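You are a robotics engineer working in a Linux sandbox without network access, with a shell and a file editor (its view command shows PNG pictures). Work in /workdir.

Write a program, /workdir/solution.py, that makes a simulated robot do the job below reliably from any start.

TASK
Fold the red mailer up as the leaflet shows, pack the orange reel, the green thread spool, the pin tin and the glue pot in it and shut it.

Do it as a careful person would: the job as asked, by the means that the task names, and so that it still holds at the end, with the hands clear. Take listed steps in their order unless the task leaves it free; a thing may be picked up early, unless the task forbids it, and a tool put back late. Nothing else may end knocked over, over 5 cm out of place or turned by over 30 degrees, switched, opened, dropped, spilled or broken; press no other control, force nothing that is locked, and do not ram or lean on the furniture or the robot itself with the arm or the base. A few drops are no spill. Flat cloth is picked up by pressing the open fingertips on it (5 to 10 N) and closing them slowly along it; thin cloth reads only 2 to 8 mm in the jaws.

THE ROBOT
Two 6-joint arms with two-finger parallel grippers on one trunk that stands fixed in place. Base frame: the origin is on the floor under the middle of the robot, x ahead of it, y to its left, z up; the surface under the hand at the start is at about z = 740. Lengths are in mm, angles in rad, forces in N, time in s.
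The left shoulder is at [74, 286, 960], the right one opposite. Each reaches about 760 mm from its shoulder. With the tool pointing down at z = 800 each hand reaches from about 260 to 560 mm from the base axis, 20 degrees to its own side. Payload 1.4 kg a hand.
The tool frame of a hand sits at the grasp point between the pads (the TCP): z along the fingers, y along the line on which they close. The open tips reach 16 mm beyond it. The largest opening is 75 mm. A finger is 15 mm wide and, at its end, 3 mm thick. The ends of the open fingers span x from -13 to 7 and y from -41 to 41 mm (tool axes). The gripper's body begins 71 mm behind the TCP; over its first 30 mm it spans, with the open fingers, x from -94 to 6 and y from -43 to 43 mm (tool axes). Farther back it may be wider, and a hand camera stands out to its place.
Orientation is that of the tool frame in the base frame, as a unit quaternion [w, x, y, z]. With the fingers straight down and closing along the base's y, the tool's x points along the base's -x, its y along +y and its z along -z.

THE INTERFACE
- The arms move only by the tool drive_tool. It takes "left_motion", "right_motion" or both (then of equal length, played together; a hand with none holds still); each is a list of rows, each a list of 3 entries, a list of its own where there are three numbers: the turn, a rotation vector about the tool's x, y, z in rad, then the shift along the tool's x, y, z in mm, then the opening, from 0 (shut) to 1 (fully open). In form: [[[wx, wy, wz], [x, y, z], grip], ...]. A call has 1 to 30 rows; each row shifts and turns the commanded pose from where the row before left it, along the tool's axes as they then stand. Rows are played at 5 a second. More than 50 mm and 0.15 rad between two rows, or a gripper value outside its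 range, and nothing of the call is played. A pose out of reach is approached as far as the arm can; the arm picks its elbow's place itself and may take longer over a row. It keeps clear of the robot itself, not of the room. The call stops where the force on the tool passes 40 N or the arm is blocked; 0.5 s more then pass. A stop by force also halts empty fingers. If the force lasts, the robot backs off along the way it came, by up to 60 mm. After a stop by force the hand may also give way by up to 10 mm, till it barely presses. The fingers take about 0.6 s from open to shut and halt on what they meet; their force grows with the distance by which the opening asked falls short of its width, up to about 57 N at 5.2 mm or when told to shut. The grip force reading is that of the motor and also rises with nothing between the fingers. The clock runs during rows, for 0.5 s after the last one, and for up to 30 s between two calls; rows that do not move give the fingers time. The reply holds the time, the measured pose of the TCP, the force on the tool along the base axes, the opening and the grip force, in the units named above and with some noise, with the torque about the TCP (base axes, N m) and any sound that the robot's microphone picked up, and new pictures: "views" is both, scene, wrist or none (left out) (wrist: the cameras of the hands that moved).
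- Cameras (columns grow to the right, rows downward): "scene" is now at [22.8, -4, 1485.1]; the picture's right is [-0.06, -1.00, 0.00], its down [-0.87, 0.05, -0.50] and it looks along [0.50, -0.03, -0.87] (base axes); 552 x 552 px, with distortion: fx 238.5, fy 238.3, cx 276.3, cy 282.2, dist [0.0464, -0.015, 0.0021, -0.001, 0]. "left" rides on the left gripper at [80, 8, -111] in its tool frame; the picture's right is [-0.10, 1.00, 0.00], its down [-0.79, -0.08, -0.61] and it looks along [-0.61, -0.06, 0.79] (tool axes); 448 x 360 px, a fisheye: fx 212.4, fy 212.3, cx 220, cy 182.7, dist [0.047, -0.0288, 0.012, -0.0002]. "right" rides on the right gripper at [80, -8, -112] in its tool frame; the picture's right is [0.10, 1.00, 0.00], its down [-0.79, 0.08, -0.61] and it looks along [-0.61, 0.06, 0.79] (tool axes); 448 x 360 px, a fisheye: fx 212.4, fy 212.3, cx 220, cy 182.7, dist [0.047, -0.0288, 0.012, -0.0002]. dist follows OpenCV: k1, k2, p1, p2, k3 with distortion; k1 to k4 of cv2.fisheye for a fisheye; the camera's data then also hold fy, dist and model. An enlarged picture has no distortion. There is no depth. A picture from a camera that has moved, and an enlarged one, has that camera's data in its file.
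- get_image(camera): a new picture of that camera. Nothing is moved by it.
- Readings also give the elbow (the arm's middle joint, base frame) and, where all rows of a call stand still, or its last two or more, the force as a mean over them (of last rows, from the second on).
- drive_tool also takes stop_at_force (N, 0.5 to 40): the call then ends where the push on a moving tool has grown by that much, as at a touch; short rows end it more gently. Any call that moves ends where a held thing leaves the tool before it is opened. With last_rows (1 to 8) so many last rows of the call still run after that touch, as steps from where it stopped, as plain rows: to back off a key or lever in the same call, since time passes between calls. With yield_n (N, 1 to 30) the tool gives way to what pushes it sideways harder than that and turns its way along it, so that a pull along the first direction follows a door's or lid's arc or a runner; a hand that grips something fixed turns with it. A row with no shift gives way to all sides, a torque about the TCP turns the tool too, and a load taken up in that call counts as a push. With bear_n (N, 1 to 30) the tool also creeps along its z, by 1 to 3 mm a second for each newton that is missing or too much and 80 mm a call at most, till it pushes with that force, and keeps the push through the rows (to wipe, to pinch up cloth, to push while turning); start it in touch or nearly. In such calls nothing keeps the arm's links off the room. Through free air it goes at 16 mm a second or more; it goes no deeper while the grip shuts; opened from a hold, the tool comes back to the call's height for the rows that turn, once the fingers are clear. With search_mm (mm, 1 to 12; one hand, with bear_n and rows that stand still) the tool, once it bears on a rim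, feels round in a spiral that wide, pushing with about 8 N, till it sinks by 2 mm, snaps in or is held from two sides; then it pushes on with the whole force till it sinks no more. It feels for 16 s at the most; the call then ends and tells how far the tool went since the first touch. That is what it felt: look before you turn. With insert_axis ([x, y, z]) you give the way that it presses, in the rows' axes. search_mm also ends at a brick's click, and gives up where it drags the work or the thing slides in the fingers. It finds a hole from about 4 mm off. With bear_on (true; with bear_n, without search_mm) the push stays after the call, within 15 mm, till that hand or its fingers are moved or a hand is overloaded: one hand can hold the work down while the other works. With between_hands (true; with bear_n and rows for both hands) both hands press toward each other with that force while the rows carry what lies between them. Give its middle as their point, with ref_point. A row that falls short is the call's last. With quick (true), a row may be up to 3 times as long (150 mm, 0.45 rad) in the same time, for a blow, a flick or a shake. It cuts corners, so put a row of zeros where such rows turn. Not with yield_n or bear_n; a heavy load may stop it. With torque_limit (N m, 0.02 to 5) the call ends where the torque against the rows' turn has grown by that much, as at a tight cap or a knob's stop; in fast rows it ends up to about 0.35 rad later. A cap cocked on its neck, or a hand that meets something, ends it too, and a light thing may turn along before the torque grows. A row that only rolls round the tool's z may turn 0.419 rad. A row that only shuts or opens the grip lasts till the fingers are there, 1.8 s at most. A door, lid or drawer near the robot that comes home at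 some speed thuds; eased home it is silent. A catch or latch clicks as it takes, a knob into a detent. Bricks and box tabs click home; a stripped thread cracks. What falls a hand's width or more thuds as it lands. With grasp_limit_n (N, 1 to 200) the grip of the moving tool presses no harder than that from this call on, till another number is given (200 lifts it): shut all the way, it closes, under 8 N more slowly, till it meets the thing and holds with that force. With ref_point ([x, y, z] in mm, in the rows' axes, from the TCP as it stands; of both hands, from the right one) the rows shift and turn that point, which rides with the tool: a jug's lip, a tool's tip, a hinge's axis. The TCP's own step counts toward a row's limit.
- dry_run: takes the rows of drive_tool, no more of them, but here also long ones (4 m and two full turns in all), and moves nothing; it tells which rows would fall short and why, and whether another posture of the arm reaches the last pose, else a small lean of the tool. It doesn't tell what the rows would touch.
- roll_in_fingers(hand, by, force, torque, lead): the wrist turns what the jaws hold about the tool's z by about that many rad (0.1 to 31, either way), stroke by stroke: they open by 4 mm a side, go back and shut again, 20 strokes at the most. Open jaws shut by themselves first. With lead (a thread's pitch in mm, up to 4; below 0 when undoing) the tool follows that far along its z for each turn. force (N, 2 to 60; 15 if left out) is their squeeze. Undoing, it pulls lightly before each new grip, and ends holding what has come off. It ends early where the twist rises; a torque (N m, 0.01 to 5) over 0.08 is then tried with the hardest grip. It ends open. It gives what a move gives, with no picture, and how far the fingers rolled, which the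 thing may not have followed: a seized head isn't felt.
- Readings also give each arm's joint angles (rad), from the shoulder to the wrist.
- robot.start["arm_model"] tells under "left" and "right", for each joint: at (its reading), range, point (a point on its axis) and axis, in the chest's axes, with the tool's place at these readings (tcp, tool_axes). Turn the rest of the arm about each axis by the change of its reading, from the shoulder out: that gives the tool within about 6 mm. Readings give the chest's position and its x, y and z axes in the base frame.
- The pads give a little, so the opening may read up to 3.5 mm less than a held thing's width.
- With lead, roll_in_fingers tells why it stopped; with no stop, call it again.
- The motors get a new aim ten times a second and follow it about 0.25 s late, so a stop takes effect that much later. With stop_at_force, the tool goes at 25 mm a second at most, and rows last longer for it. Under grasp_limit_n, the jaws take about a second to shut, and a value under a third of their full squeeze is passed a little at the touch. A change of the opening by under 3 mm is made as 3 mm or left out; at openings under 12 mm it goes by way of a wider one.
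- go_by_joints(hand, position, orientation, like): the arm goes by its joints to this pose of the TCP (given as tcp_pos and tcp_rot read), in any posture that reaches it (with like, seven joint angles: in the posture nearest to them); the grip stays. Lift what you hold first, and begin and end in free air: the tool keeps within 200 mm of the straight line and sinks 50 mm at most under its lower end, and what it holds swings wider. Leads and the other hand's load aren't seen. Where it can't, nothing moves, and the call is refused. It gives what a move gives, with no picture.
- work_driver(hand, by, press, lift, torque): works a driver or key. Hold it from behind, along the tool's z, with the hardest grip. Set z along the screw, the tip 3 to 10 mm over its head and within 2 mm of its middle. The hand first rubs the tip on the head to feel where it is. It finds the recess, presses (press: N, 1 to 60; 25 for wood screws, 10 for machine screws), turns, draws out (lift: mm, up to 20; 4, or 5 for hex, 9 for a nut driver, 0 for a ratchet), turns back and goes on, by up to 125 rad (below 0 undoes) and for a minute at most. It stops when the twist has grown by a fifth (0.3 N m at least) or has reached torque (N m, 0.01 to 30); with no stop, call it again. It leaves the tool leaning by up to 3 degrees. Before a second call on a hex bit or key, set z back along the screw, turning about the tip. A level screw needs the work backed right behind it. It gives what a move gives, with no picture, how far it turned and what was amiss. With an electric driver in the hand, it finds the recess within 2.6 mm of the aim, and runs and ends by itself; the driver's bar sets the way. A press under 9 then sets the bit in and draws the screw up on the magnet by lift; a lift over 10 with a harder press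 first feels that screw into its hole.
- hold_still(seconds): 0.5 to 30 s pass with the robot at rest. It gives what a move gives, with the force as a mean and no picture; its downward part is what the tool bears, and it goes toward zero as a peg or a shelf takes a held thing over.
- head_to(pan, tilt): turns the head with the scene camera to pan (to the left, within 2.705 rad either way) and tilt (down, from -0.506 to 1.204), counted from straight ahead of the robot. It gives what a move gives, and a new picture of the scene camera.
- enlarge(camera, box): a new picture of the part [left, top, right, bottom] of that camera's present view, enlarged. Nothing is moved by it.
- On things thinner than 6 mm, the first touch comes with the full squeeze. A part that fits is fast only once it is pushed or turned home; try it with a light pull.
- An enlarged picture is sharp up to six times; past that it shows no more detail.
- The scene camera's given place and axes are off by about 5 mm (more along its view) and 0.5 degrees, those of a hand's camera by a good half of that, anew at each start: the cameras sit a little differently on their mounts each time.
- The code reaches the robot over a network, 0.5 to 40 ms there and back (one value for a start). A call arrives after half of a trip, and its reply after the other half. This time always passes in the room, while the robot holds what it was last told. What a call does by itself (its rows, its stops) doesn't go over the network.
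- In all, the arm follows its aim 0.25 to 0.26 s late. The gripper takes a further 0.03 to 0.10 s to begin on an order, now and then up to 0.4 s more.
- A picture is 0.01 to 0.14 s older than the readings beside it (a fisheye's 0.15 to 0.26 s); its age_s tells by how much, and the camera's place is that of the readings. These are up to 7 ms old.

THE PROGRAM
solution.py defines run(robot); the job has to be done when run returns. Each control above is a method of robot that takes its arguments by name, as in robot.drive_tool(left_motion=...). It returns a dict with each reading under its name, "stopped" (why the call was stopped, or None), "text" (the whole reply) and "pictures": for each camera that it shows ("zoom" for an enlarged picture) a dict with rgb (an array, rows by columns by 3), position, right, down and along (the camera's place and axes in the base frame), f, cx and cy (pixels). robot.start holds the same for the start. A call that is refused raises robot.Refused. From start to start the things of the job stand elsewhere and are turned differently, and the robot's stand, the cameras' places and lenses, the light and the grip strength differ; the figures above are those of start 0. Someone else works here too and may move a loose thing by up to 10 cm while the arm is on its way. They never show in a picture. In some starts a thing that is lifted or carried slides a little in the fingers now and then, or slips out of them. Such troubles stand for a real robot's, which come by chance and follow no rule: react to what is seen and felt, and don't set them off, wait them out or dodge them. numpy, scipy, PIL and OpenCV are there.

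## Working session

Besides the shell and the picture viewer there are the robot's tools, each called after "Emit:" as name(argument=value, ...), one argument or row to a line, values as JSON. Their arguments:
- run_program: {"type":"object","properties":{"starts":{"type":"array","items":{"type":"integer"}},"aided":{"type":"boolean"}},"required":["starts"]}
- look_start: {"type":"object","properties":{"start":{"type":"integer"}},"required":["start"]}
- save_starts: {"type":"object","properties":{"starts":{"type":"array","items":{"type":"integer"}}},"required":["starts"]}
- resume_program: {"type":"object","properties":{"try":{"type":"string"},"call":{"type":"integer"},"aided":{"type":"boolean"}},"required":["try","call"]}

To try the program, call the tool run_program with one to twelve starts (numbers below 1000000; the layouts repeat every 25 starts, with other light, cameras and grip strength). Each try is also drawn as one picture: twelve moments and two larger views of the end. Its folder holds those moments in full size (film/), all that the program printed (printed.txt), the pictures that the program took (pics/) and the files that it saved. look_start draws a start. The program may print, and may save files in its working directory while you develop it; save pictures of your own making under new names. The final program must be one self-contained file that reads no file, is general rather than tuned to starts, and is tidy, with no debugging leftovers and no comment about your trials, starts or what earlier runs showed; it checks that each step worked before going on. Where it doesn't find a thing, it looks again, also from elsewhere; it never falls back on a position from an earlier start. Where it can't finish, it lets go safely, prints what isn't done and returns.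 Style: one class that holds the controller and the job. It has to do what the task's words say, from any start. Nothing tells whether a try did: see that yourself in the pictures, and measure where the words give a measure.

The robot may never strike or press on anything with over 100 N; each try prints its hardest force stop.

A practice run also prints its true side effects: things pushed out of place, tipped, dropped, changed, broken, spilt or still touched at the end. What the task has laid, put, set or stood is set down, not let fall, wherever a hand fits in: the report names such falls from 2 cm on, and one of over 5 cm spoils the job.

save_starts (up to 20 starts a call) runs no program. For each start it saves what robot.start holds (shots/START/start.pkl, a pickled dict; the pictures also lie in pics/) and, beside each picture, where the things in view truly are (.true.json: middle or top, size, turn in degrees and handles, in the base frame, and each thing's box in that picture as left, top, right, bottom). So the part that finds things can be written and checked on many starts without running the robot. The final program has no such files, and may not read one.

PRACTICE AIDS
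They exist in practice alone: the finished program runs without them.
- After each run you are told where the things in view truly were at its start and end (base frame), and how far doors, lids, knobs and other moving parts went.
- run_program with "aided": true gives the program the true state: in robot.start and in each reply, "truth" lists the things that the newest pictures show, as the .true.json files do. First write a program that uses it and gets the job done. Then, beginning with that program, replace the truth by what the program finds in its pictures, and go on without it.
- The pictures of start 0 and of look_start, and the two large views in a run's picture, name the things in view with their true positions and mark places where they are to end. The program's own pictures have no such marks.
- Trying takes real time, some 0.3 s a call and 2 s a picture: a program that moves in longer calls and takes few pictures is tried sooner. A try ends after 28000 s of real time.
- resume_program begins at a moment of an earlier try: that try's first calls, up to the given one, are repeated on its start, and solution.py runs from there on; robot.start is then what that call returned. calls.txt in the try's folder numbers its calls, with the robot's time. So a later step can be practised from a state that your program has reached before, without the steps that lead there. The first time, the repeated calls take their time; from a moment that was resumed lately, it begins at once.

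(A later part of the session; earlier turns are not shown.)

Emit:
run_program(
  starts=[112,103,108,104,113,122,200,224,201,202,205,206],
  aided=true,
)

```text
start 112: the program ran to its end; ended at 1624 s after 919 calls; force stops 1, the hardest at 40 N; side effects: none; picture: runs/086_start112/film.png
truly, at the start (base frame, mm): red mailer middle [373.0, -74.0, 741.0], turned 115.0 degrees; orange reel middle [407.0, 182.0, 748.0], turned -148.0 degrees; red mailer inside top [369.0, -76.0, 743.0], turned 115.0 degrees; green thread spool middle [369.0, 300.0, 753.0], turned -48.0 degrees; pin tin middle [464.0, -344.0, 748.0], turned -51.0 degrees; glue pot middle [314.0, -416.0, 753.0], turned 65.0 degrees; red mailer left back ear middle [345.0, -214.0, 741.0], turned to 0.0 degrees (shut 90.0, open 0.0); red mailer left lid wing middle [262.0, -241.0, 741.0], turned to 0.0 degrees (shut 90.0, open 0.0); red mailer left outer wall middle [425.0, -186.0, 741.0], turned to -0.0 degrees (shut 90.0, open 0.0); red mailer back wall middle [295.0, -111.0, 741.0], turned to -0.0 degrees (shut 90.0, open 0.0); red mailer left wall top middle [439.0, -215.0, 741.0], turned to 0.0 degrees (shut 90.0, open 0.0); red mailer lid middle [218.0, -147.0, 741.0], turned to -0.0 degrees (shut 90.0, open 0.0); red mailer left inner wall middle [453.0, -245.0, 741.0], turned to 0.0 degrees (shut 90.0, open 0.0); red mailer right wall top middle [307.0, 67.0, 741.0], turned to 0.0 degrees (shut 90.0, open 0.0); red mailer right inner wall middle [293.0, 96.0, 741.0], turned to 0.0 degrees (shut 90.0, open 0.0); red mailer right outer wall middle [321.0, 37.0, 741.0], turned to -0.0 degrees (shut 90.0, open 0.0)
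truly, at the end (base frame, mm): red mailer middle [409.0, -4.0, 741.0], turned -87.0 degrees; green thread spool middle [395.0, 16.0, 756.0], turned -65.0 degrees
truly, parts that move: red mailer left back ear turns from 90 (shut) to 0 (open) degrees: 0 at the start, -73.7 to 161.6 on the way, 89.5 at the end; red mailer left lid wing turns from 90 (shut) to 0 (open) degrees: 0 at the start, 0 to 172 on the way, 91.3 at the end; red mailer left outer wall turns from 90 (shut) to 0 (open) degrees: -0 at the start, -0 to 90.5 on the way, 89.5 at the end; red mailer back wall turns from 90 (shut) to 0 (open) degrees: -0 at the start, -0.1 to 161.6 on the way, 91.3 at the end; red mailer left wall top turns from 90 (shut) to 0 (open) degrees: 0 at the start, 0 to 98.3 on the way, 87.9 at the end; red mailer lid turns from 90 (shut) to 0 (open) degrees: -0 at the start, -10.5 to 91.2 on the way, 91.2 at the end; red mailer left inner wall turns from 90 (shut) to 0 (open) degrees: 0 at the start, -0.1 to 111 on the way, 91.4 at the end; red mailer right wall top turns from 90 (shut) to 0 (open) degrees: 0 at the start, -0.1 to 98.8 on the way, 89.1 at the end
Setback: stopped in row 4 (right hand): the force on the tool passed its limit at 40 N (the readings are from after the stop); the commanded pose is now the measured one
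Setback: the edge of the card cannot be lifted
Setback: the edge of the card cannot be lifted
The mailer is folded, packed and shut.

start 103: the program ran to its end; ended at 1224 s after 722 calls; force stops 0; side effects: none; picture: runs/086_start103/film.png
truly, at the start (base frame, mm): red mailer middle [475.0, -125.0, 741.0], turned 100.0 degrees; orange reel middle [268.0, 217.0, 748.0], turned -113.0 degrees; red mailer inside top [471.0, -126.0, 743.0], turned 100.0 degrees; green thread spool middle [360.0, 155.0, 753.0], turned 135.0 degrees; pin tin middle [254.0, -371.0, 748.0], turned -78.0 degrees; glue pot middle [365.0, -428.0, 753.0], turned 30.0 degrees; red mailer right lid wing middle [288.0, -53.0, 741.0], turned to 0.0 degrees (shut 90.0, open 0.0); red mailer right back ear middle [371.0, -27.0, 741.0], turned to 0.0 degrees (shut 90.0, open 0.0); red mailer left lid wing middle [324.0, -257.0, 741.0], turned to 0.0 degrees (shut 90.0, open 0.0); red mailer left back ear middle [411.0, -253.0, 741.0], turned to 0.0 degrees (shut 90.0, open 0.0); red mailer lid middle [307.0, -155.0, 741.0], turned to -0.0 degrees (shut 90.0, open 0.0); red mailer right wall top middle [447.0, 28.0, 741.0], turned to 0.0 degrees (shut 90.0, open 0.0); red mailer right inner wall middle [442.0, 60.0, 741.0], turned to 0.0 degrees (shut 90.0, open 0.0); red mailer right outer wall middle [453.0, -4.0, 741.0], turned to -0.0 degrees (shut 90.0, open 0.0); red mailer tuck flap middle [227.0, -169.0, 741.0], turned to -0.0 degrees (shut 90.0, open 0.0); red mailer back wall middle [390.0, -140.0, 741.0], turned to -0.0 degrees (shut 90.0, open 0.0)
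truly, at the end (base frame, mm): red mailer middle [412.0, 30.0, 741.0], turned -89.0 degrees; orange reel middle [408.0, 359.0, 748.0], turned -23.0 degrees; red mailer inside top [416.0, 30.0, 743.0], turned -89.0 degrees; green thread spool middle [478.0, 439.0, 753.0], turned -180.0 degrees; pin tin middle [473.0, -408.0, 748.0], turned -92.0 degrees; glue pot middle [365.0, -428.0, 753.0], turned 30.0 degrees; red mailer left inner wall middle [410.0, 218.0, 742.0], turned to 0.0 degrees (shut 90.0, open 0.0); red mailer left wall top middle [410.0, 186.0, 742.0], turned to 0.1 degrees (shut 90.0, open 0.0); red mailer left lid wing middle [464.0, 134.0, 856.0], turned to 0.1 degrees (shut 90.0, open 0.0); red mailer left outer wall middle [411.0, 153.0, 742.0], turned to 0.5 degrees (shut 90.0, open 0.0); red mailer left front ear middle [380.0, 120.0, 769.0], turned to 87.8 degrees (shut 90.0, open 0.0)
truly, parts that move: red mailer right lid wing turns from 90 (shut) to 0 (open) degrees: 0 at the start, 0 to 0.2 on the way, 0.1 at the end; red mailer right back ear turns from 90 (shut) to 0 (open) degrees: 0 at the start, -70.9 to 163.7 on the way, 87.8 at the end; red mailer left lid wing turns from 90 (shut) to 0 (open) degrees: 0 at the start, 0 to 0.4 on the way, 0.1 at the end; red mailer left back ear turns from 90 (shut) to 0 (open) degrees: 0 at the start, -70.9 to 164.4 on the way, 85.1 at the end; red mailer lid turns from 90 (shut) to 0 (open) degrees: -0 at the start, -9.5 to 9.2 on the way, 0 at the end; red mailer right wall top turns from 90 (shut) to 0 (open) degrees: 0 at the start, -6.3 to 65.4 on the way, 12.5 at the end; red mailer right inner wall turns from 90 (shut) to 0 (open) degrees: 0 at the start, 0 to 129.6 on the way, 75.8 at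 the end; red mailer right outer wall turns from 90 (shut) to 0 (open) degrees: -0 at the start, -0 to 90.5 on the way, 42.5 at the end
Not done: rolling the right side, rolling the left side, folding the right wing, folding the left wing, packing the pin tin, packing the orange reel, packing the glue pot, packing the green thread spool, shutting the lid

start 108: the program ran to its end; ended at 1300 s after 739 calls; force stops 0; side effects: none; picture: runs/086_start108/film.png
truly, at the start (base frame, mm): red mailer middle [436.0, 107.0, 741.0], turned -90.0 degrees; orange reel middle [599.0, 316.0, 748.0], turned -169.0 degrees; red mailer inside top [440.0, 107.0, 743.0], turned -90.0 degrees; green thread spool middle [366.0, 457.0, 753.0], turned 88.0 degrees; pin tin middle [590.0, -193.0, 748.0], turned 52.0 degrees; glue pot middle [357.0, -196.0, 753.0], turned 10.0 degrees; red mailer right front ear middle [351.0, -8.0, 741.0], turned to -0.0 degrees (shut 90.0, open 0.0); red mailer right inner wall middle [436.0, -82.0, 741.0], turned to 0.0 degrees (shut 90.0, open 0.0); red mailer right wall top middle [436.0, -49.0, 741.0], turned to 0.0 degrees (shut 90.0, open 0.0); red mailer left front ear middle [351.0, 221.0, 741.0], turned to -0.0 degrees (shut 90.0, open 0.0); red mailer right outer wall middle [436.0, -16.0, 741.0], turned to -0.0 degrees (shut 90.0, open 0.0); red mailer left outer wall middle [435.0, 230.0, 741.0], turned to -0.0 degrees (shut 90.0, open 0.0); red mailer front wall middle [350.0, 106.0, 741.0], turned to 0.0 degrees (shut 90.0, open 0.0); red mailer left wall top middle [435.0, 262.0, 741.0], turned to 0.0 degrees (shut 90.0, open 0.0); red mailer left inner wall middle [435.0, 295.0, 741.0], turned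 to 0.0 degrees (shut 90.0, open 0.0); red mailer right back ear middle [520.0, -8.0, 741.0], turned to 0.0 degrees (shut 90.0, open 0.0)
truly, at the end (base frame, mm): red mailer middle [409.0, -11.0, 741.0], turned -88.0 degrees; green thread spool middle [394.0, 10.0, 756.0], turned 45.0 degrees
truly, parts that move: red mailer right front ear turns from 90 (shut) to 0 (open) degrees: -0 at the start, -34.4 to 162.3 on the way, 89.5 at the end; red mailer right inner wall turns from 90 (shut) to 0 (open) degrees: 0 at the start, -0.1 to 109.4 on the way, 91.1 at the end; red mailer right wall top turns from 90 (shut) to 0 (open) degrees: 0 at the start, -0.2 to 98.9 on the way, 88.2 at the end; red mailer left front ear turns from 90 (shut) to 0 (open) degrees: -0 at the start, -34.4 to 165.5 on the way, 89.5 at the end; red mailer right outer wall turns from 90 (shut) to 0 (open) degrees: -0 at the start, -0.1 to 90.5 on the way, 89.5 at the end; red mailer left outer wall turns from 90 (shut) to 0 (open) degrees: -0 at the start, -0 to 90.5 on the way, 89.5 at the end; red mailer front wall turns from 90 (shut) to 0 (open) degrees: 0 at the start, 0 to 150.5 on the way, 89.2 at the end; red mailer left wall top turns from 90 (shut) to 0 (open) degrees: 0 at the start, 0 to 99.3 on the way, 88.8 at the end
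The mailer is folded, packed and shut.

start 104: the program ran to its end; ended at 1235 s after 725 calls; force stops 0; side effects: none; picture: runs/086_start104/film.png
truly, at the start (base frame, mm): red mailer middle [422.0, -47.0, 741.0], turned -74.0 degrees; orange reel middle [388.0, 238.0, 748.0], turned 33.0 degrees; red mailer inside top [426.0, -46.0, 743.0], turned -74.0 degrees; green thread spool middle [548.0, 208.0, 753.0], turned 175.0 degrees; pin tin middle [320.0, -359.0, 748.0], turned 100.0 degrees; glue pot middle [427.0, -370.0, 753.0], turned 153.0 degrees; red mailer left front ear middle [310.0, 41.0, 741.0], turned to -0.0 degrees (shut 90.0, open 0.0); red mailer left outer wall middle [390.0, 71.0, 741.0], turned to -0.0 degrees (shut 90.0, open 0.0); red mailer left wall top middle [381.0, 103.0, 741.0], turned to 0.0 degrees (shut 90.0, open 0.0); red mailer left inner wall middle [372.0, 134.0, 741.0], turned to 0.0 degrees (shut 90.0, open 0.0); red mailer right front ear middle [372.0, -181.0, 741.0], turned to -0.0 degrees (shut 90.0, open 0.0); red mailer front wall middle [340.0, -70.0, 741.0], turned to 0.0 degrees (shut 90.0, open 0.0); red mailer right outer wall middle [455.0, -166.0, 741.0], turned to -0.0 degrees (shut 90.0, open 0.0); red mailer right wall top middle [464.0, -198.0, 741.0], turned to 0.0 degrees (shut 90.0, open 0.0); red mailer left back ear middle [473.0, 86.0, 741.0], turned to 0.0 degrees (shut 90.0, open 0.0); red mailer right inner wall middle [473.0, -229.0, 741.0], turned to 0.0 degrees (shut 90.0, open 0.0)
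truly, at the end (base frame, mm): red mailer middle [427.0, 37.0, 741.0], turned -80.0 degrees; orange reel middle [406.0, 360.0, 748.0], turned 48.0 degrees; red mailer inside top [430.0, 38.0, 743.0], turned -80.0 degrees; green thread spool middle [510.0, 352.0, 753.0], turned -170.0 degrees; pin tin middle [527.0, -405.0, 748.0], turned 88.0 degrees; glue pot middle [419.0, -401.0, 753.0], turned 168.0 degrees; red mailer left inner wall middle [394.0, 223.0, 742.0], turned to -0.0 degrees (shut 90.0, open 0.0); red mailer left wall top middle [400.0, 191.0, 742.0], turned to 0.1 degrees (shut 90.0, open 0.0); red mailer left lid wing middle [468.0, 150.0, 856.0], turned to 0.1 degrees (shut 90.0, open 0.0); red mailer left outer wall middle [406.0, 159.0, 742.0], turned to 0.4 degrees (shut 90.0, open 0.0); red mailer left front ear middle [377.0, 121.0, 772.0], turned to 88.1 degrees (shut 90.0, open 0.0)
truly, parts that move: red mailer left front ear turns from 90 (shut) to 0 (open) degrees: -0 at the start, -46.9 to 167.6 on the way, 88.1 at the end; red mailer left outer wall turns from 90 (shut) to 0 (open) degrees: -0 at the start, -0 to 0.8 on the way, 0.4 at the end; red mailer left wall top turns from 90 (shut) to 0 (open) degrees: 0 at the start, -0.2 to 0.1 on the way, 0.1 at the end; red mailer left inner wall turns from 90 (shut) to 0 (open) degrees: 0 at the start, -0.1 to 0 on the way, -0 at the end; red mailer right front ear turns from 90 (shut) to 0 (open) degrees: -0 at the start, -46.9 to 166.8 on the way, 80.9 at the end; red mailer front wall turns from 90 (shut) to 0 (open) degrees: 0 at the start, 0 to 153.4 on the way, 85.1 at the end; red mailer right outer wall turns from 90 (shut) to 0 (open) degrees: -0 at the start, -0.8 to 17.7 on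 the way, 2.3 at the end; red mailer right wall top turns from 90 (shut) to 0 (open) degrees: 0 at the start, -0.2 to 156.5 on the way, 78.6 at the end
Not done: rolling the right side, rolling the left side, folding the right wing, folding the left wing, packing the pin tin, packing the orange reel, packing the glue pot, packing the green thread spool, shutting the lid

start 113: the program ran to its end; ended at 1143 s after 640 calls; force stops 1, the hardest at 40 N; side effects: none; picture: runs/086_start113/film.png
truly, at the start (base frame, mm): red mailer middle [337.0, -34.0, 741.0], turned -105.0 degrees; orange reel middle [446.0, 334.0, 748.0], turned 167.0 degrees; red mailer inside top [340.0, -35.0, 743.0], turned -105.0 degrees; green thread spool middle [328.0, 351.0, 753.0], turned 114.0 degrees; pin tin middle [312.0, -332.0, 748.0], turned 51.0 degrees; glue pot middle [457.0, -304.0, 753.0], turned -109.0 degrees; red mailer left front ear middle [284.0, 98.0, 741.0], turned to -0.0 degrees (shut 90.0, open 0.0); red mailer left outer wall middle [368.0, 84.0, 741.0], turned to -0.0 degrees (shut 90.0, open 0.0); red mailer left wall top middle [377.0, 116.0, 741.0], turned to 0.0 degrees (shut 90.0, open 0.0); red mailer left inner wall middle [385.0, 147.0, 741.0], turned to 0.0 degrees (shut 90.0, open 0.0); red mailer front wall middle [254.0, -12.0, 741.0], turned to 0.0 degrees (shut 90.0, open 0.0); red mailer left back ear middle [448.0, 55.0, 741.0], turned to 0.0 degrees (shut 90.0, open 0.0); red mailer right outer wall middle [305.0, -153.0, 741.0], turned to -0.0 degrees (shut 90.0, open 0.0); red mailer right wall top middle [296.0, -185.0, 741.0], turned to 0.0 degrees (shut 90.0, open 0.0); red mailer right front ear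 middle [225.0, -124.0, 741.0], turned to -0.0 degrees (shut 90.0, open 0.0); red mailer right back ear middle [389.0, -167.0, 741.0], turned to 0.0 degrees (shut 90.0, open 0.0)
truly, at the end (base frame, mm): red mailer middle [411.0, 6.0, 741.0], turned -90.0 degrees; orange reel middle [430.0, 359.0, 748.0], turned 166.0 degrees; red mailer inside top [415.0, 6.0, 743.0], turned -90.0 degrees; green thread spool middle [328.0, 351.0, 753.0], turned 114.0 degrees; pin tin middle [410.0, -409.0, 748.0], turned 91.0 degrees; glue pot middle [519.0, -404.0, 753.0], turned -109.0 degrees; red mailer left inner wall middle [410.0, 194.0, 742.0], turned to -0.0 degrees (shut 90.0, open 0.0); red mailer right inner wall middle [412.0, -179.0, 755.0], turned to 25.2 degrees (shut 90.0, open 0.0); red mailer left wall top middle [410.0, 162.0, 742.0], turned to -0.2 degrees (shut 90.0, open 0.0); red mailer right wall top middle [412.0, -150.0, 742.0], turned to 1.2 degrees (shut 90.0, open 0.0)
truly, parts that move: red mailer left front ear turns from 90 (shut) to 0 (open) degrees: -0 at the start, -38.5 to 164.9 on the way, 88.5 at the end; red mailer left outer wall turns from 90 (shut) to 0 (open) degrees: -0 at the start, -0 to 0.8 on the way, 0.2 at the end; red mailer left wall top turns from 90 (shut) to 0 (open) degrees: 0 at the start, -0.2 to 0.2 on the way, -0.2 at the end; red mailer left inner wall turns from 90 (shut) to 0 (open) degrees: 0 at the start, 0 to 0.2 on the way, -0 at the end; red mailer front wall turns from 90 (shut) to 0 (open) degrees: 0 at the start, 0 to 151.5 on the way, 90.4 at the end; red mailer left back ear turns from 90 (shut) to 0 (open) degrees: 0 at the start, -74.2 to 164.1 on the way, 85.3 at the end; red mailer right outer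 wall turns from 90 (shut) to 0 (open) degrees: -0 at the start, -0.1 to 11.2 on the way, 0.6 at the end; red mailer right wall top turns from 90 (shut) to 0 (open) degrees: 0 at the start, -3.9 to 14.3 on the way, 1.2 at the end
Setback: stopped in row 3 (left hand): the force on the tool passed its limit at 40 N (the readings are from after the stop); the commanded pose is now the measured one
Setback: the edge of the card cannot be lifted
Setback: the edge of the card cannot be lifted
Setback: the edge of the card cannot be lifted
Not done: rolling the right side, rolling the left side, folding the right wing, folding the left wing, packing the pin tin, packing the orange reel, packing the glue pot, packing the green thread spool, shutting the lid

start 122: the program ran to its end; ended at 1461 s after 822 calls; force stops 1, the hardest at 40 N; side effects: none; picture: runs/086_start122/film.png
truly, at the start (base frame, mm): red mailer middle [473.0, -121.0, 741.0], turned -131.0 degrees; orange reel middle [453.0, 323.0, 748.0], turned -130.0 degrees; red mailer inside top [476.0, -124.0, 743.0], turned -131.0 degrees; green thread spool middle [383.0, 176.0, 753.0], turned -59.0 degrees; pin tin middle [345.0, -474.0, 748.0], turned 64.0 degrees; glue pot middle [466.0, -423.0, 753.0], turned 100.0 degrees; red mailer front wall middle [409.0, -65.0, 741.0], turned to 0.0 degrees (shut 90.0, open 0.0); red mailer left front ear middle [485.0, 21.0, 741.0], turned to -0.0 degrees (shut 90.0, open 0.0); red mailer right front ear middle [334.0, -152.0, 741.0], turned to -0.0 degrees (shut 90.0, open 0.0); red mailer left outer wall middle [554.0, -28.0, 741.0], turned to -0.0 degrees (shut 90.0, open 0.0); red mailer right outer wall middle [393.0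, -214.0, 741.0], turned to -0.0 degrees (shut 90.0, open 0.0); red mailer left wall top middle [576.0, -3.0, 741.0], turned to 0.0 degrees (shut 90.0, open 0.0); red mailer right wall top middle [371.0, -239.0, 741.0], turned to 0.0 degrees (shut 90.0, open 0.0); red mailer left inner wall middle [597.0, 21.0, 741.0], turned to 0.0 degrees (shut 90.0, open 0.0); red mailer right inner wall middle [350.0, -263.0, 741.0], turned to 0.0 degrees (shut 90.0, open 0.0); red mailer back wall middle [539.0, -177.0, 741.0], turned to -0.0 degrees (shut 90.0, open 0.0)
truly, at the end (base frame, mm): red mailer middle [416.0, 8.0, 741.0], turned -85.0 degrees; green thread spool middle [398.0, 28.0, 756.0], turned -9.0 degrees
truly, parts that move: red mailer front wall turns from 90 (shut) to 0 (open) degrees: 0 at the start, -0.1 to 151.5 on the way, 89.3 at the end; red mailer left front ear turns from 90 (shut) to 0 (open) degrees: -0 at the start, -37.8 to 164.6 on the way, 89.5 at the end; red mailer right front ear turns from 90 (shut) to 0 (open) degrees: -0 at the start, -37.8 to 161.1 on the way, 89.5 at the end; red mailer left outer wall turns from 90 (shut) to 0 (open) degrees: -0 at the start, -0 to 90.5 on the way, 89.5 at the end; red mailer right outer wall turns from 90 (shut) to 0 (open) degrees: -0 at the start, -0 to 90.5 on the way, 89.5 at the end; red mailer left wall top turns from 90 (shut) to 0 (open) degrees: 0 at the start, -0.1 to 98.9 on the way, 87.2 at the end; red mailer right wall top turns from 90 (shut) to 0 (open) degrees: 0 at the start, -0.1 to 99.1 on the way, 88.5 at the end; red mailer left inner wall turns from 90 (shut) to 0 (open) degrees: 0 at the start, -1.9 to 109.4 on the way, 92.1 at the end
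Setback: stopped in row 5 (right hand): the force on the tool passed its limit at 40 N (the readings are from after the stop); the commanded pose is now the measured one
The mailer is folded, packed and shut.

start 200: the program ran to its end; ended at 1312 s after 757 calls; force stops 0; side effects: none; picture: runs/086_start200/film.png
truly, at the start (base frame, mm): red mailer middle [451.0, -97.0, 741.0], turned -70.0 degrees; orange reel middle [391.0, 200.0, 748.0], turned 45.0 degrees; red mailer inside top [455.0, -96.0, 743.0], turned -70.0 degrees; green thread spool middle [435.0, 292.0, 753.0], turned -106.0 degrees; pin tin middle [441.0, -368.0, 748.0], turned -40.0 degrees; glue pot middle [523.0, -369.0, 753.0], turned 74.0 degrees; red mailer left inner wall middle [387.0, 80.0, 741.0], turned to 0.0 degrees (shut 90.0, open 0.0); red mailer left wall top middle [398.0, 50.0, 741.0], turned to 0.0 degrees (shut 90.0, open 0.0); red mailer left front ear middle [332.0, -18.0, 741.0], turned to -0.0 degrees (shut 90.0, open 0.0); red mailer left outer wall middle [409.0, 19.0, 741.0], turned to -0.0 degrees (shut 90.0, open 0.0); red mailer left back ear middle [492.0, 40.0, 741.0], turned to 0.0 degrees (shut 90.0, open 0.0); red mailer right front ear middle [410.0, -234.0, 741.0], turned to -0.0 degrees (shut 90.0, open 0.0); red mailer front wall middle [370.0, -126.0, 741.0], turned to 0.0 degrees (shut 90.0, open 0.0); red mailer right outer wall middle [493.0, -213.0, 741.0], turned to -0.0 degrees (shut 90.0, open 0.0); red mailer right wall top middle [504.0, -243.0, 741.0], turned to 0.0 degrees (shut 90.0, open 0.0); red mailer left lid wing middle [577.0, 59.0, 741.0], turned to 0.0 degrees (shut 90.0, open 0.0)
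truly, at the end (base frame, mm): red mailer middle [407.0, -4.0, 741.0], turned -85.0 degrees; green thread spool middle [391.0, 14.0, 756.0], turned -116.0 degrees; leaflet middle [641.0, 402.0, 873.0], turned -88.0 degrees
truly, parts that move: red mailer left inner wall turns from 90 (shut) to 0 (open) degrees: 0 at the start, -0.1 to 111 on the way, 90.4 at the end; red mailer left wall top turns from 90 (shut) to 0 (open) degrees: 0 at the start, -0.1 to 98.2 on the way, 88.9 at the end; red mailer left front ear turns from 90 (shut) to 0 (open) degrees: -0 at the start, -42.2 to 166.6 on the way, 89.5 at the end; red mailer left outer wall turns from 90 (shut) to 0 (open) degrees: -0 at the start, -0 to 90.4 on the way, 89.5 at the end; red mailer left back ear turns from 90 (shut) to 0 (open) degrees: 0 at the start, -74.4 to 161.4 on the way, 89.5 at the end; red mailer right front ear turns from 90 (shut) to 0 (open) degrees: -0 at the start, -42.2 to 163.6 on the way, 89.5 at the end; red mailer front wall turns from 90 (shut) to 0 (open) degrees: 0 at the start, 0 to 152.5 on the way, 89.2 at the end; red mailer right outer wall turns from 90 (shut) to 0 (open) degrees: -0 at the start, -0 to 90.5 on the way, 89.5 at the end
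The mailer is folded, packed and shut.

start 224: the program ran to its end; ended at 1260 s after 732 calls; force stops 0; side effects: none; picture: runs/086_start224/film.png
truly, at the start (base frame, mm): red mailer middle [441.0, -41.0, 741.0], turned -75.0 degrees; orange reel middle [335.0, 239.0, 748.0], turned -17.0 degrees; red mailer inside top [445.0, -40.0, 743.0], turned -75.0 degrees; green thread spool middle [521.0, 208.0, 753.0], turned -32.0 degrees; pin tin middle [342.0, -353.0, 748.0], turned -68.0 degrees; glue pot middle [505.0, -315.0, 753.0], turned -179.0 degrees; red mailer right front ear middle [390.0, -174.0, 741.0], turned to -0.0 degrees (shut 90.0, open 0.0); red mailer left front ear middle [329.0, 47.0, 741.0], turned to -0.0 degrees (shut 90.0, open 0.0); red mailer left inner wall middle [391.0, 140.0, 741.0], turned to 0.0 degrees (shut 90.0, open 0.0); red mailer left wall top middle [400.0, 109.0, 741.0], turned to 0.0 degrees (shut 90.0, open 0.0); red mailer left outer wall middle [409.0, 77.0, 741.0], turned to -0.0 degrees (shut 90.0, open 0.0); red mailer front wall middle [359.0, -64.0, 741.0], turned to 0.0 degrees (shut 90.0, open 0.0); red mailer right outer wall middle [474.0, -160.0, 741.0], turned to -0.0 degrees (shut 90.0, open 0.0); red mailer right wall top middle [483.0, -191.0, 741.0], turned to 0.0 degrees (shut 90.0, open 0.0); red mailer right inner wall middle [491.0, -223.0, 741.0], turned to 0.0 degrees (shut 90.0, open 0.0); red mailer left back ear middle [492.0, 92.0, 741.0], turned to 0.0 degrees (shut 90.0, open 0.0)
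truly, at the end (base frame, mm): red mailer middle [401.0, -8.0, 741.0], turned -88.0 degrees; green thread spool middle [385.0, 14.0, 756.0], turned -17.0 degrees
truly, parts that move: red mailer right front ear turns from 90 (shut) to 0 (open) degrees: -0 at the start, -35.4 to 164.7 on the way, 89.5 at the end; red mailer left front ear turns from 90 (shut) to 0 (open) degrees: -0 at the start, -35.4 to 165.8 on the way, 89.5 at the end; red mailer left inner wall turns from 90 (shut) to 0 (open) degrees: 0 at the start, -0.1 to 111.7 on the way, 91 at the end; red mailer left wall top turns from 90 (shut) to 0 (open) degrees: 0 at the start, 0 to 98.7 on the way, 88.3 at the end; red mailer left outer wall turns from 90 (shut) to 0 (open) degrees: -0 at the start, -0 to 90.5 on the way, 89.5 at the end; red mailer front wall turns from 90 (shut) to 0 (open) degrees: 0 at the start, 0 to 150.8 on the way, 89.1 at the end; red mailer right outer wall turns from 90 (shut) to 0 (open) degrees: -0 at the start, -0 to 90.5 on the way, 89.5 at the end; red mailer right wall top turns from 90 (shut) to 0 (open) degrees: 0 at the start, -0.1 to 98.3 on the way, 89.1 at the end
The mailer is folded, packed and shut.

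start 201: the program ran to its end; ended at 1410 s after 806 calls; force stops 0; side effects: none; picture: runs/086_start201/film.png
truly, at the start (base frame, mm): red mailer middle [479.0, -229.0, 741.0], turned -32.0 degrees; orange reel middle [315.0, -1.0, 748.0], turned -70.0 degrees; red mailer inside top [481.0, -226.0, 743.0], turned -32.0 degrees; green thread spool middle [376.0, 106.0, 753.0], turned -172.0 degrees; pin tin middle [357.0, -501.0, 748.0], turned 108.0 degrees; glue pot middle [519.0, -448.0, 753.0], turned 169.0 degrees; red mailer left front ear middle [336.0, -240.0, 741.0], turned to -0.0 degrees (shut 90.0, open 0.0); red mailer left inner wall middle [319.0, -129.0, 741.0], turned to 0.0 degrees (shut 90.0, open 0.0); red mailer front wall middle [433.0, -302.0, 741.0], turned to 0.0 degrees (shut 90.0, open 0.0); red mailer left wall top middle [347.0, -147.0, 741.0], turned to 0.0 degrees (shut 90.0, open 0.0); red mailer left outer wall middle [374.0, -164.0, 741.0], turned to -0.0 degrees (shut 90.0, open 0.0); red mailer left back ear middle [426.0, -97.0, 741.0], turned to 0.0 degrees (shut 90.0, open 0.0); red mailer right front ear middle [531.0, -362.0, 741.0], turned to -0.0 degrees (shut 90.0, open 0.0); red mailer left lid wing middle [482.0, -29.0, 741.0], turned to 0.0 degrees (shut 90.0, open 0.0); red mailer right outer wall middle [583.0, -295.0, 741.0], turned to -0.0 degrees (shut 90.0, open 0.0); red mailer back wall middle [524.0, -156.0, 741.0], turned to -0.0 degrees (shut 90.0, open 0.0)
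truly, at the end (base frame, mm): red mailer middle [407.0, -17.0, 741.0], turned -87.0 degrees; green thread spool middle [391.0, 3.0, 756.0], turned -140.0 degrees
truly, parts that move: red mailer left front ear turns from 90 (shut) to 0 (open) degrees: -0 at the start, -38.9 to 165.4 on the way, 89.5 at the end; red mailer left inner wall turns from 90 (shut) to 0 (open) degrees: 0 at the start, -0.1 to 108.9 on the way, 91.5 at the end; red mailer front wall turns from 90 (shut) to 0 (open) degrees: 0 at the start, 0 to 151.8 on the way, 89.2 at the end; red mailer left wall top turns from 90 (shut) to 0 (open) degrees: 0 at the start, -1.6 to 98.3 on the way, 87.8 at the end; red mailer left outer wall turns from 90 (shut) to 0 (open) degrees: -0 at the start, -0 to 90.5 on the way, 89.5 at the end; red mailer left back ear turns from 90 (shut) to 0 (open) degrees: 0 at the start, -72.2 to 159.8 on the way, 89.5 at the end; red mailer right front ear turns from 90 (shut) to 0 (open) degrees: -0 at the start, -38.9 to 167.4 on the way, 89.5 at the end; red mailer left lid wing turns from 90 (shut) to 0 (open) degrees: 0 at the start, 0 to 172 on the way, 91.6 at the end
Setback: a hand fell short of its way
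The mailer is folded, packed and shut.

start 202: the program ran to its end; ended at 1635 s after 947 calls; force stops 1, the hardest at 40 N; side effects: none; picture: runs/086_start202/film.png
truly, at the start (base frame, mm): red mailer middle [475.0, -39.0, 741.0], turned 80.0 degrees; orange reel middle [267.0, 203.0, 748.0], turned -173.0 degrees; red mailer inside top [471.0, -38.0, 743.0], turned 80.0 degrees; green thread spool middle [379.0, 257.0, 753.0], turned 112.0 degrees; pin tin middle [363.0, -286.0, 748.0], turned 83.0 degrees; glue pot middle [577.0, -236.0, 753.0], turned 164.0 degrees; red mailer right lid wing middle [324.0, 93.0, 741.0], turned to 0.0 degrees (shut 90.0, open 0.0); red mailer left back ear middle [372.0, -137.0, 741.0], turned to 0.0 degrees (shut 90.0, open 0.0); red mailer right back ear middle [412.0, 89.0, 741.0], turned to 0.0 degrees (shut 90.0, open 0.0); red mailer left inner wall middle [442.0, -224.0, 741.0], turned to 0.0 degrees (shut 90.0, open 0.0); red mailer left lid wing middle [288.0, -111.0, 741.0], turned to 0.0 degrees (shut 90.0, open 0.0); red mailer left wall top middle [448.0, -193.0, 741.0], turned to 0.0 degrees (shut 90.0, open 0.0); red mailer lid middle [307.0, -9.0, 741.0], turned to -0.0 degrees (shut 90.0, open 0.0); red mailer left outer wall middle [454.0, -160.0, 741.0], turned to -0.0 degrees (shut 90.0, open 0.0); red mailer tuck flap middle [228.0, 5.0, 741.0], turned to -0.0 degrees (shut 90.0, open 0.0); red mailer back wall middle [390.0, -24.0, 741.0], turned to -0.0 degrees (shut 90.0, open 0.0)
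truly, at the end (base frame, mm): red mailer middle [415.0, -8.0, 741.0], turned -89.0 degrees; green thread spool middle [398.0, 11.0, 756.0], turned 128.0 degrees
truly, parts that move: red mailer right lid wing turns from 90 (shut) to 0 (open) degrees: 0 at the start, 0 to 172 on the way, 92.3 at the end; red mailer left back ear turns from 90 (shut) to 0 (open) degrees: 0 at the start, -53.6 to 159.8 on the way, 89.5 at the end; red mailer right back ear turns from 90 (shut) to 0 (open) degrees: 0 at the start, -53.6 to 164.2 on the way, 89.5 at the end; red mailer left inner wall turns from 90 (shut) to 0 (open) degrees: 0 at the start, -0.1 to 106.8 on the way, 91.3 at the end; red mailer left lid wing turns from 90 (shut) to 0 (open) degrees: 0 at the start, 0 to 172 on the way, 92.4 at the end; red mailer left wall top turns from 90 (shut) to 0 (open) degrees: 0 at the start, -0.1 to 98.7 on the way, 88 at the end; red mailer lid turns from 90 (shut) to 0 (open) degrees: -0 at the start, -5.5 to 91.2 on the way, 91.2 at the end; red mailer left outer wall turns from 90 (shut) to 0 (open) degrees: -0 at the start, -0 to 90.5 on the way, 89.5 at the end
Setback: the edge of the card cannot be lifted
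Setback: stopped in row 3 (right hand): the force on the tool passed its limit at 40 N (the readings are from after the stop); the commanded pose is now the measured one
The mailer is folded, packed and shut.

start 205: the program ran to its end; ended at 1413 s after 791 calls; force stops 1, the hardest at 40 N; side effects: none; picture: runs/086_start205/film.png
truly, at the start (base frame, mm): red mailer middle [426.0, 31.0, 741.0], turned -86.0 degrees; orange reel middle [574.0, 230.0, 748.0], turned -153.0 degrees; red mailer inside top [430.0, 32.0, 743.0], turned -86.0 degrees; green thread spool middle [436.0, 372.0, 753.0], turned 53.0 degrees; pin tin middle [379.0, -299.0, 748.0], turned 17.0 degrees; glue pot middle [532.0, -209.0, 753.0], turned -68.0 degrees; red mailer left front ear middle [333.0, 139.0, 741.0], turned to -0.0 degrees (shut 90.0, open 0.0); red mailer left wall top middle [414.0, 187.0, 741.0], turned to 0.0 degrees (shut 90.0, open 0.0); red mailer left outer wall middle [416.0, 154.0, 741.0], turned to -0.0 degrees (shut 90.0, open 0.0); red mailer left inner wall middle [411.0, 219.0, 741.0], turned to 0.0 degrees (shut 90.0, open 0.0); red mailer left back ear middle [501.0, 152.0, 741.0], turned to 0.0 degrees (shut 90.0, open 0.0); red mailer front wall middle [340.0, 25.0, 741.0], turned to 0.0 degrees (shut 90.0, open 0.0); red mailer right front ear middle [350.0, -90.0, 741.0], turned to -0.0 degrees (shut 90.0, open 0.0); red mailer back wall middle [512.0, 38.0, 741.0], turned to -0.0 degrees (shut 90.0, open 0.0); red mailer left lid wing middle [589.0, 148.0, 741.0], turned to 0.0 degrees (shut 90.0, open 0.0); red mailer right outer wall middle [435.0, -91.0, 741.0], turned to -0.0 degrees (shut 90.0, open 0.0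)
truly, at the end (base frame, mm): red mailer middle [404.0, 1.0, 741.0], turned -88.0 degrees; green thread spool middle [387.0, 18.0, 756.0], turned 40.0 degrees
truly, parts that move: red mailer left front ear turns from 90 (shut) to 0 (open) degrees: -0 at the start, -45.6 to 165.9 on the way, 89.5 at the end; red mailer left wall top turns from 90 (shut) to 0 (open) degrees: 0 at the start, -0.1 to 98.7 on the way, 87.9 at the end; red mailer left outer wall turns from 90 (shut) to 0 (open) degrees: -0 at the start, -0 to 90.5 on the way, 89.5 at the end; red mailer left inner wall turns from 90 (shut) to 0 (open) degrees: 0 at the start, -0.1 to 111.5 on the way, 91.4 at the end; red mailer left back ear turns from 90 (shut) to 0 (open) degrees: 0 at the start, -71.1 to 166.1 on the way, 89.5 at the end; red mailer front wall turns from 90 (shut) to 0 (open) degrees: 0 at the start, 0 to 153 on the way, 89.2 at the end; red mailer right front ear turns from 90 (shut) to 0 (open) degrees: -0 at the start, -45.6 to 164.3 on the way, 89.5 at the end; red mailer back wall turns from 90 (shut) to 0 (open) degrees: -0 at the start, -0 to 160.9 on the way, 91.2 at the end
Setback: stopped in row 5 (left hand): the force on the tool passed its limit at 40 N (the readings are from after the stop); the commanded pose is now the measured one
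The mailer is folded, packed and shut.

start 206: the program ran to its end; ended at 1212 s after 709 calls; force stops 1, the hardest at 40 N; side effects: none; picture: runs/086_start206/film.png
truly, at the start (base frame, mm): red mailer middle [417.0, 49.0, 741.0], turned -95.0 degrees; orange reel middle [315.0, 294.0, 748.0], turned -19.0 degrees; red mailer inside top [421.0, 49.0, 743.0], turned -95.0 degrees; green thread spool middle [551.0, 243.0, 753.0], turned 107.0 degrees; pin tin middle [341.0, -292.0, 748.0], turned 142.0 degrees; glue pot middle [575.0, -150.0, 753.0], turned 16.0 degrees; red mailer right front ear middle [323.0, -58.0, 741.0], turned to -0.0 degrees (shut 90.0, open 0.0); red mailer right inner wall middle [401.0, -138.0, 741.0], turned to 0.0 degrees (shut 90.0, open 0.0); red mailer right wall top middle [403.0, -106.0, 741.0], turned to 0.0 degrees (shut 90.0, open 0.0); red mailer right outer wall middle [406.0, -74.0, 741.0], turned to -0.0 degrees (shut 90.0, open 0.0); red mailer left front ear middle [343.0, 171.0, 741.0], turned to -0.0 degrees (shut 90.0, open 0.0); red mailer front wall middle [332.0, 57.0, 741.0], turned to 0.0 degrees (shut 90.0, open 0.0); red mailer right back ear middle [491.0, -73.0, 741.0], turned to 0.0 degrees (shut 90.0, open 0.0); red mailer left outer wall middle [428.0, 172.0, 741.0], turned to -0.0 degrees (shut 90.0, open 0.0); red mailer left wall top middle [431.0, 204.0, 741.0], turned to 0.0 degrees (shut 90.0, open 0.0); red mailer left inner wall middle [434.0, 236.0, 741.0], turned to 0.0 degrees (shut 90.0, open 0.0)
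truly, at the end (base frame, mm): red mailer middle [417.0, -4.0, 741.0], turned -89.0 degrees; orange reel middle [409.0, 358.0, 748.0], turned 40.0 degrees; red mailer inside top [421.0, -4.0, 743.0], turned -89.0 degrees; green thread spool middle [517.0, 349.0, 753.0], turned 107.0 degrees; pin tin middle [412.0, -407.0, 748.0], turned 90.0 degrees; glue pot middle [522.0, -401.0, 753.0], turned 2.0 degrees; red mailer left inner wall middle [415.0, 172.0, 776.0], turned to 4.7 degrees (shut 90.0, open 0.0); red mailer left wall top middle [416.0, 150.0, 752.0], turned to 36.2 degrees (shut 90.0, open 0.0)
truly, parts that move: red mailer right front ear turns from 90 (shut) to 0 (open) degrees: -0 at the start, -37.2 to 166.9 on the way, 89.5 at the end; red mailer right inner wall turns from 90 (shut) to 0 (open) degrees: 0 at the start, -1.2 to 108.6 on the way, 91.3 at the end; red mailer right wall top turns from 90 (shut) to 0 (open) degrees: 0 at the start, -0.1 to 99.4 on the way, 88 at the end; red mailer right outer wall turns from 90 (shut) to 0 (open) degrees: -0 at the start, -0 to 90.5 on the way, 89.5 at the end; red mailer left front ear turns from 90 (shut) to 0 (open) degrees: -0 at the start, -37.2 to 167.2 on the way, 88.7 at the end; red mailer front wall turns from 90 (shut) to 0 (open) degrees: 0 at the start, 0 to 150.7 on the way, 89.7 at the end; red mailer right back ear turns from 90 (shut) to 0 (open) degrees: 0 at the start, -70.4 to 164.6 on the way, 89.5 at the end; red mailer left outer wall turns from 90 (shut) to 0 (open) degrees: -0 at the start, -0 to 22.2 on the way, 7.9 at the end
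Setback: the pin tin is no longer where it was
Setback: stopped in row 4 (right hand): the force on the tool passed its limit at 40 N (the readings are from after the stop); the commanded pose is now the measured one
Setback: the edge of the card cannot be lifted
Setback: the edge of the card cannot be lifted
Setback: the edge of the card cannot be lifted
Not done: rolling the left side, folding the right wing, folding the left wing, packing the pin tin, packing the orange reel, packing the glue pot, packing the green thread spool, shutting the lid
```

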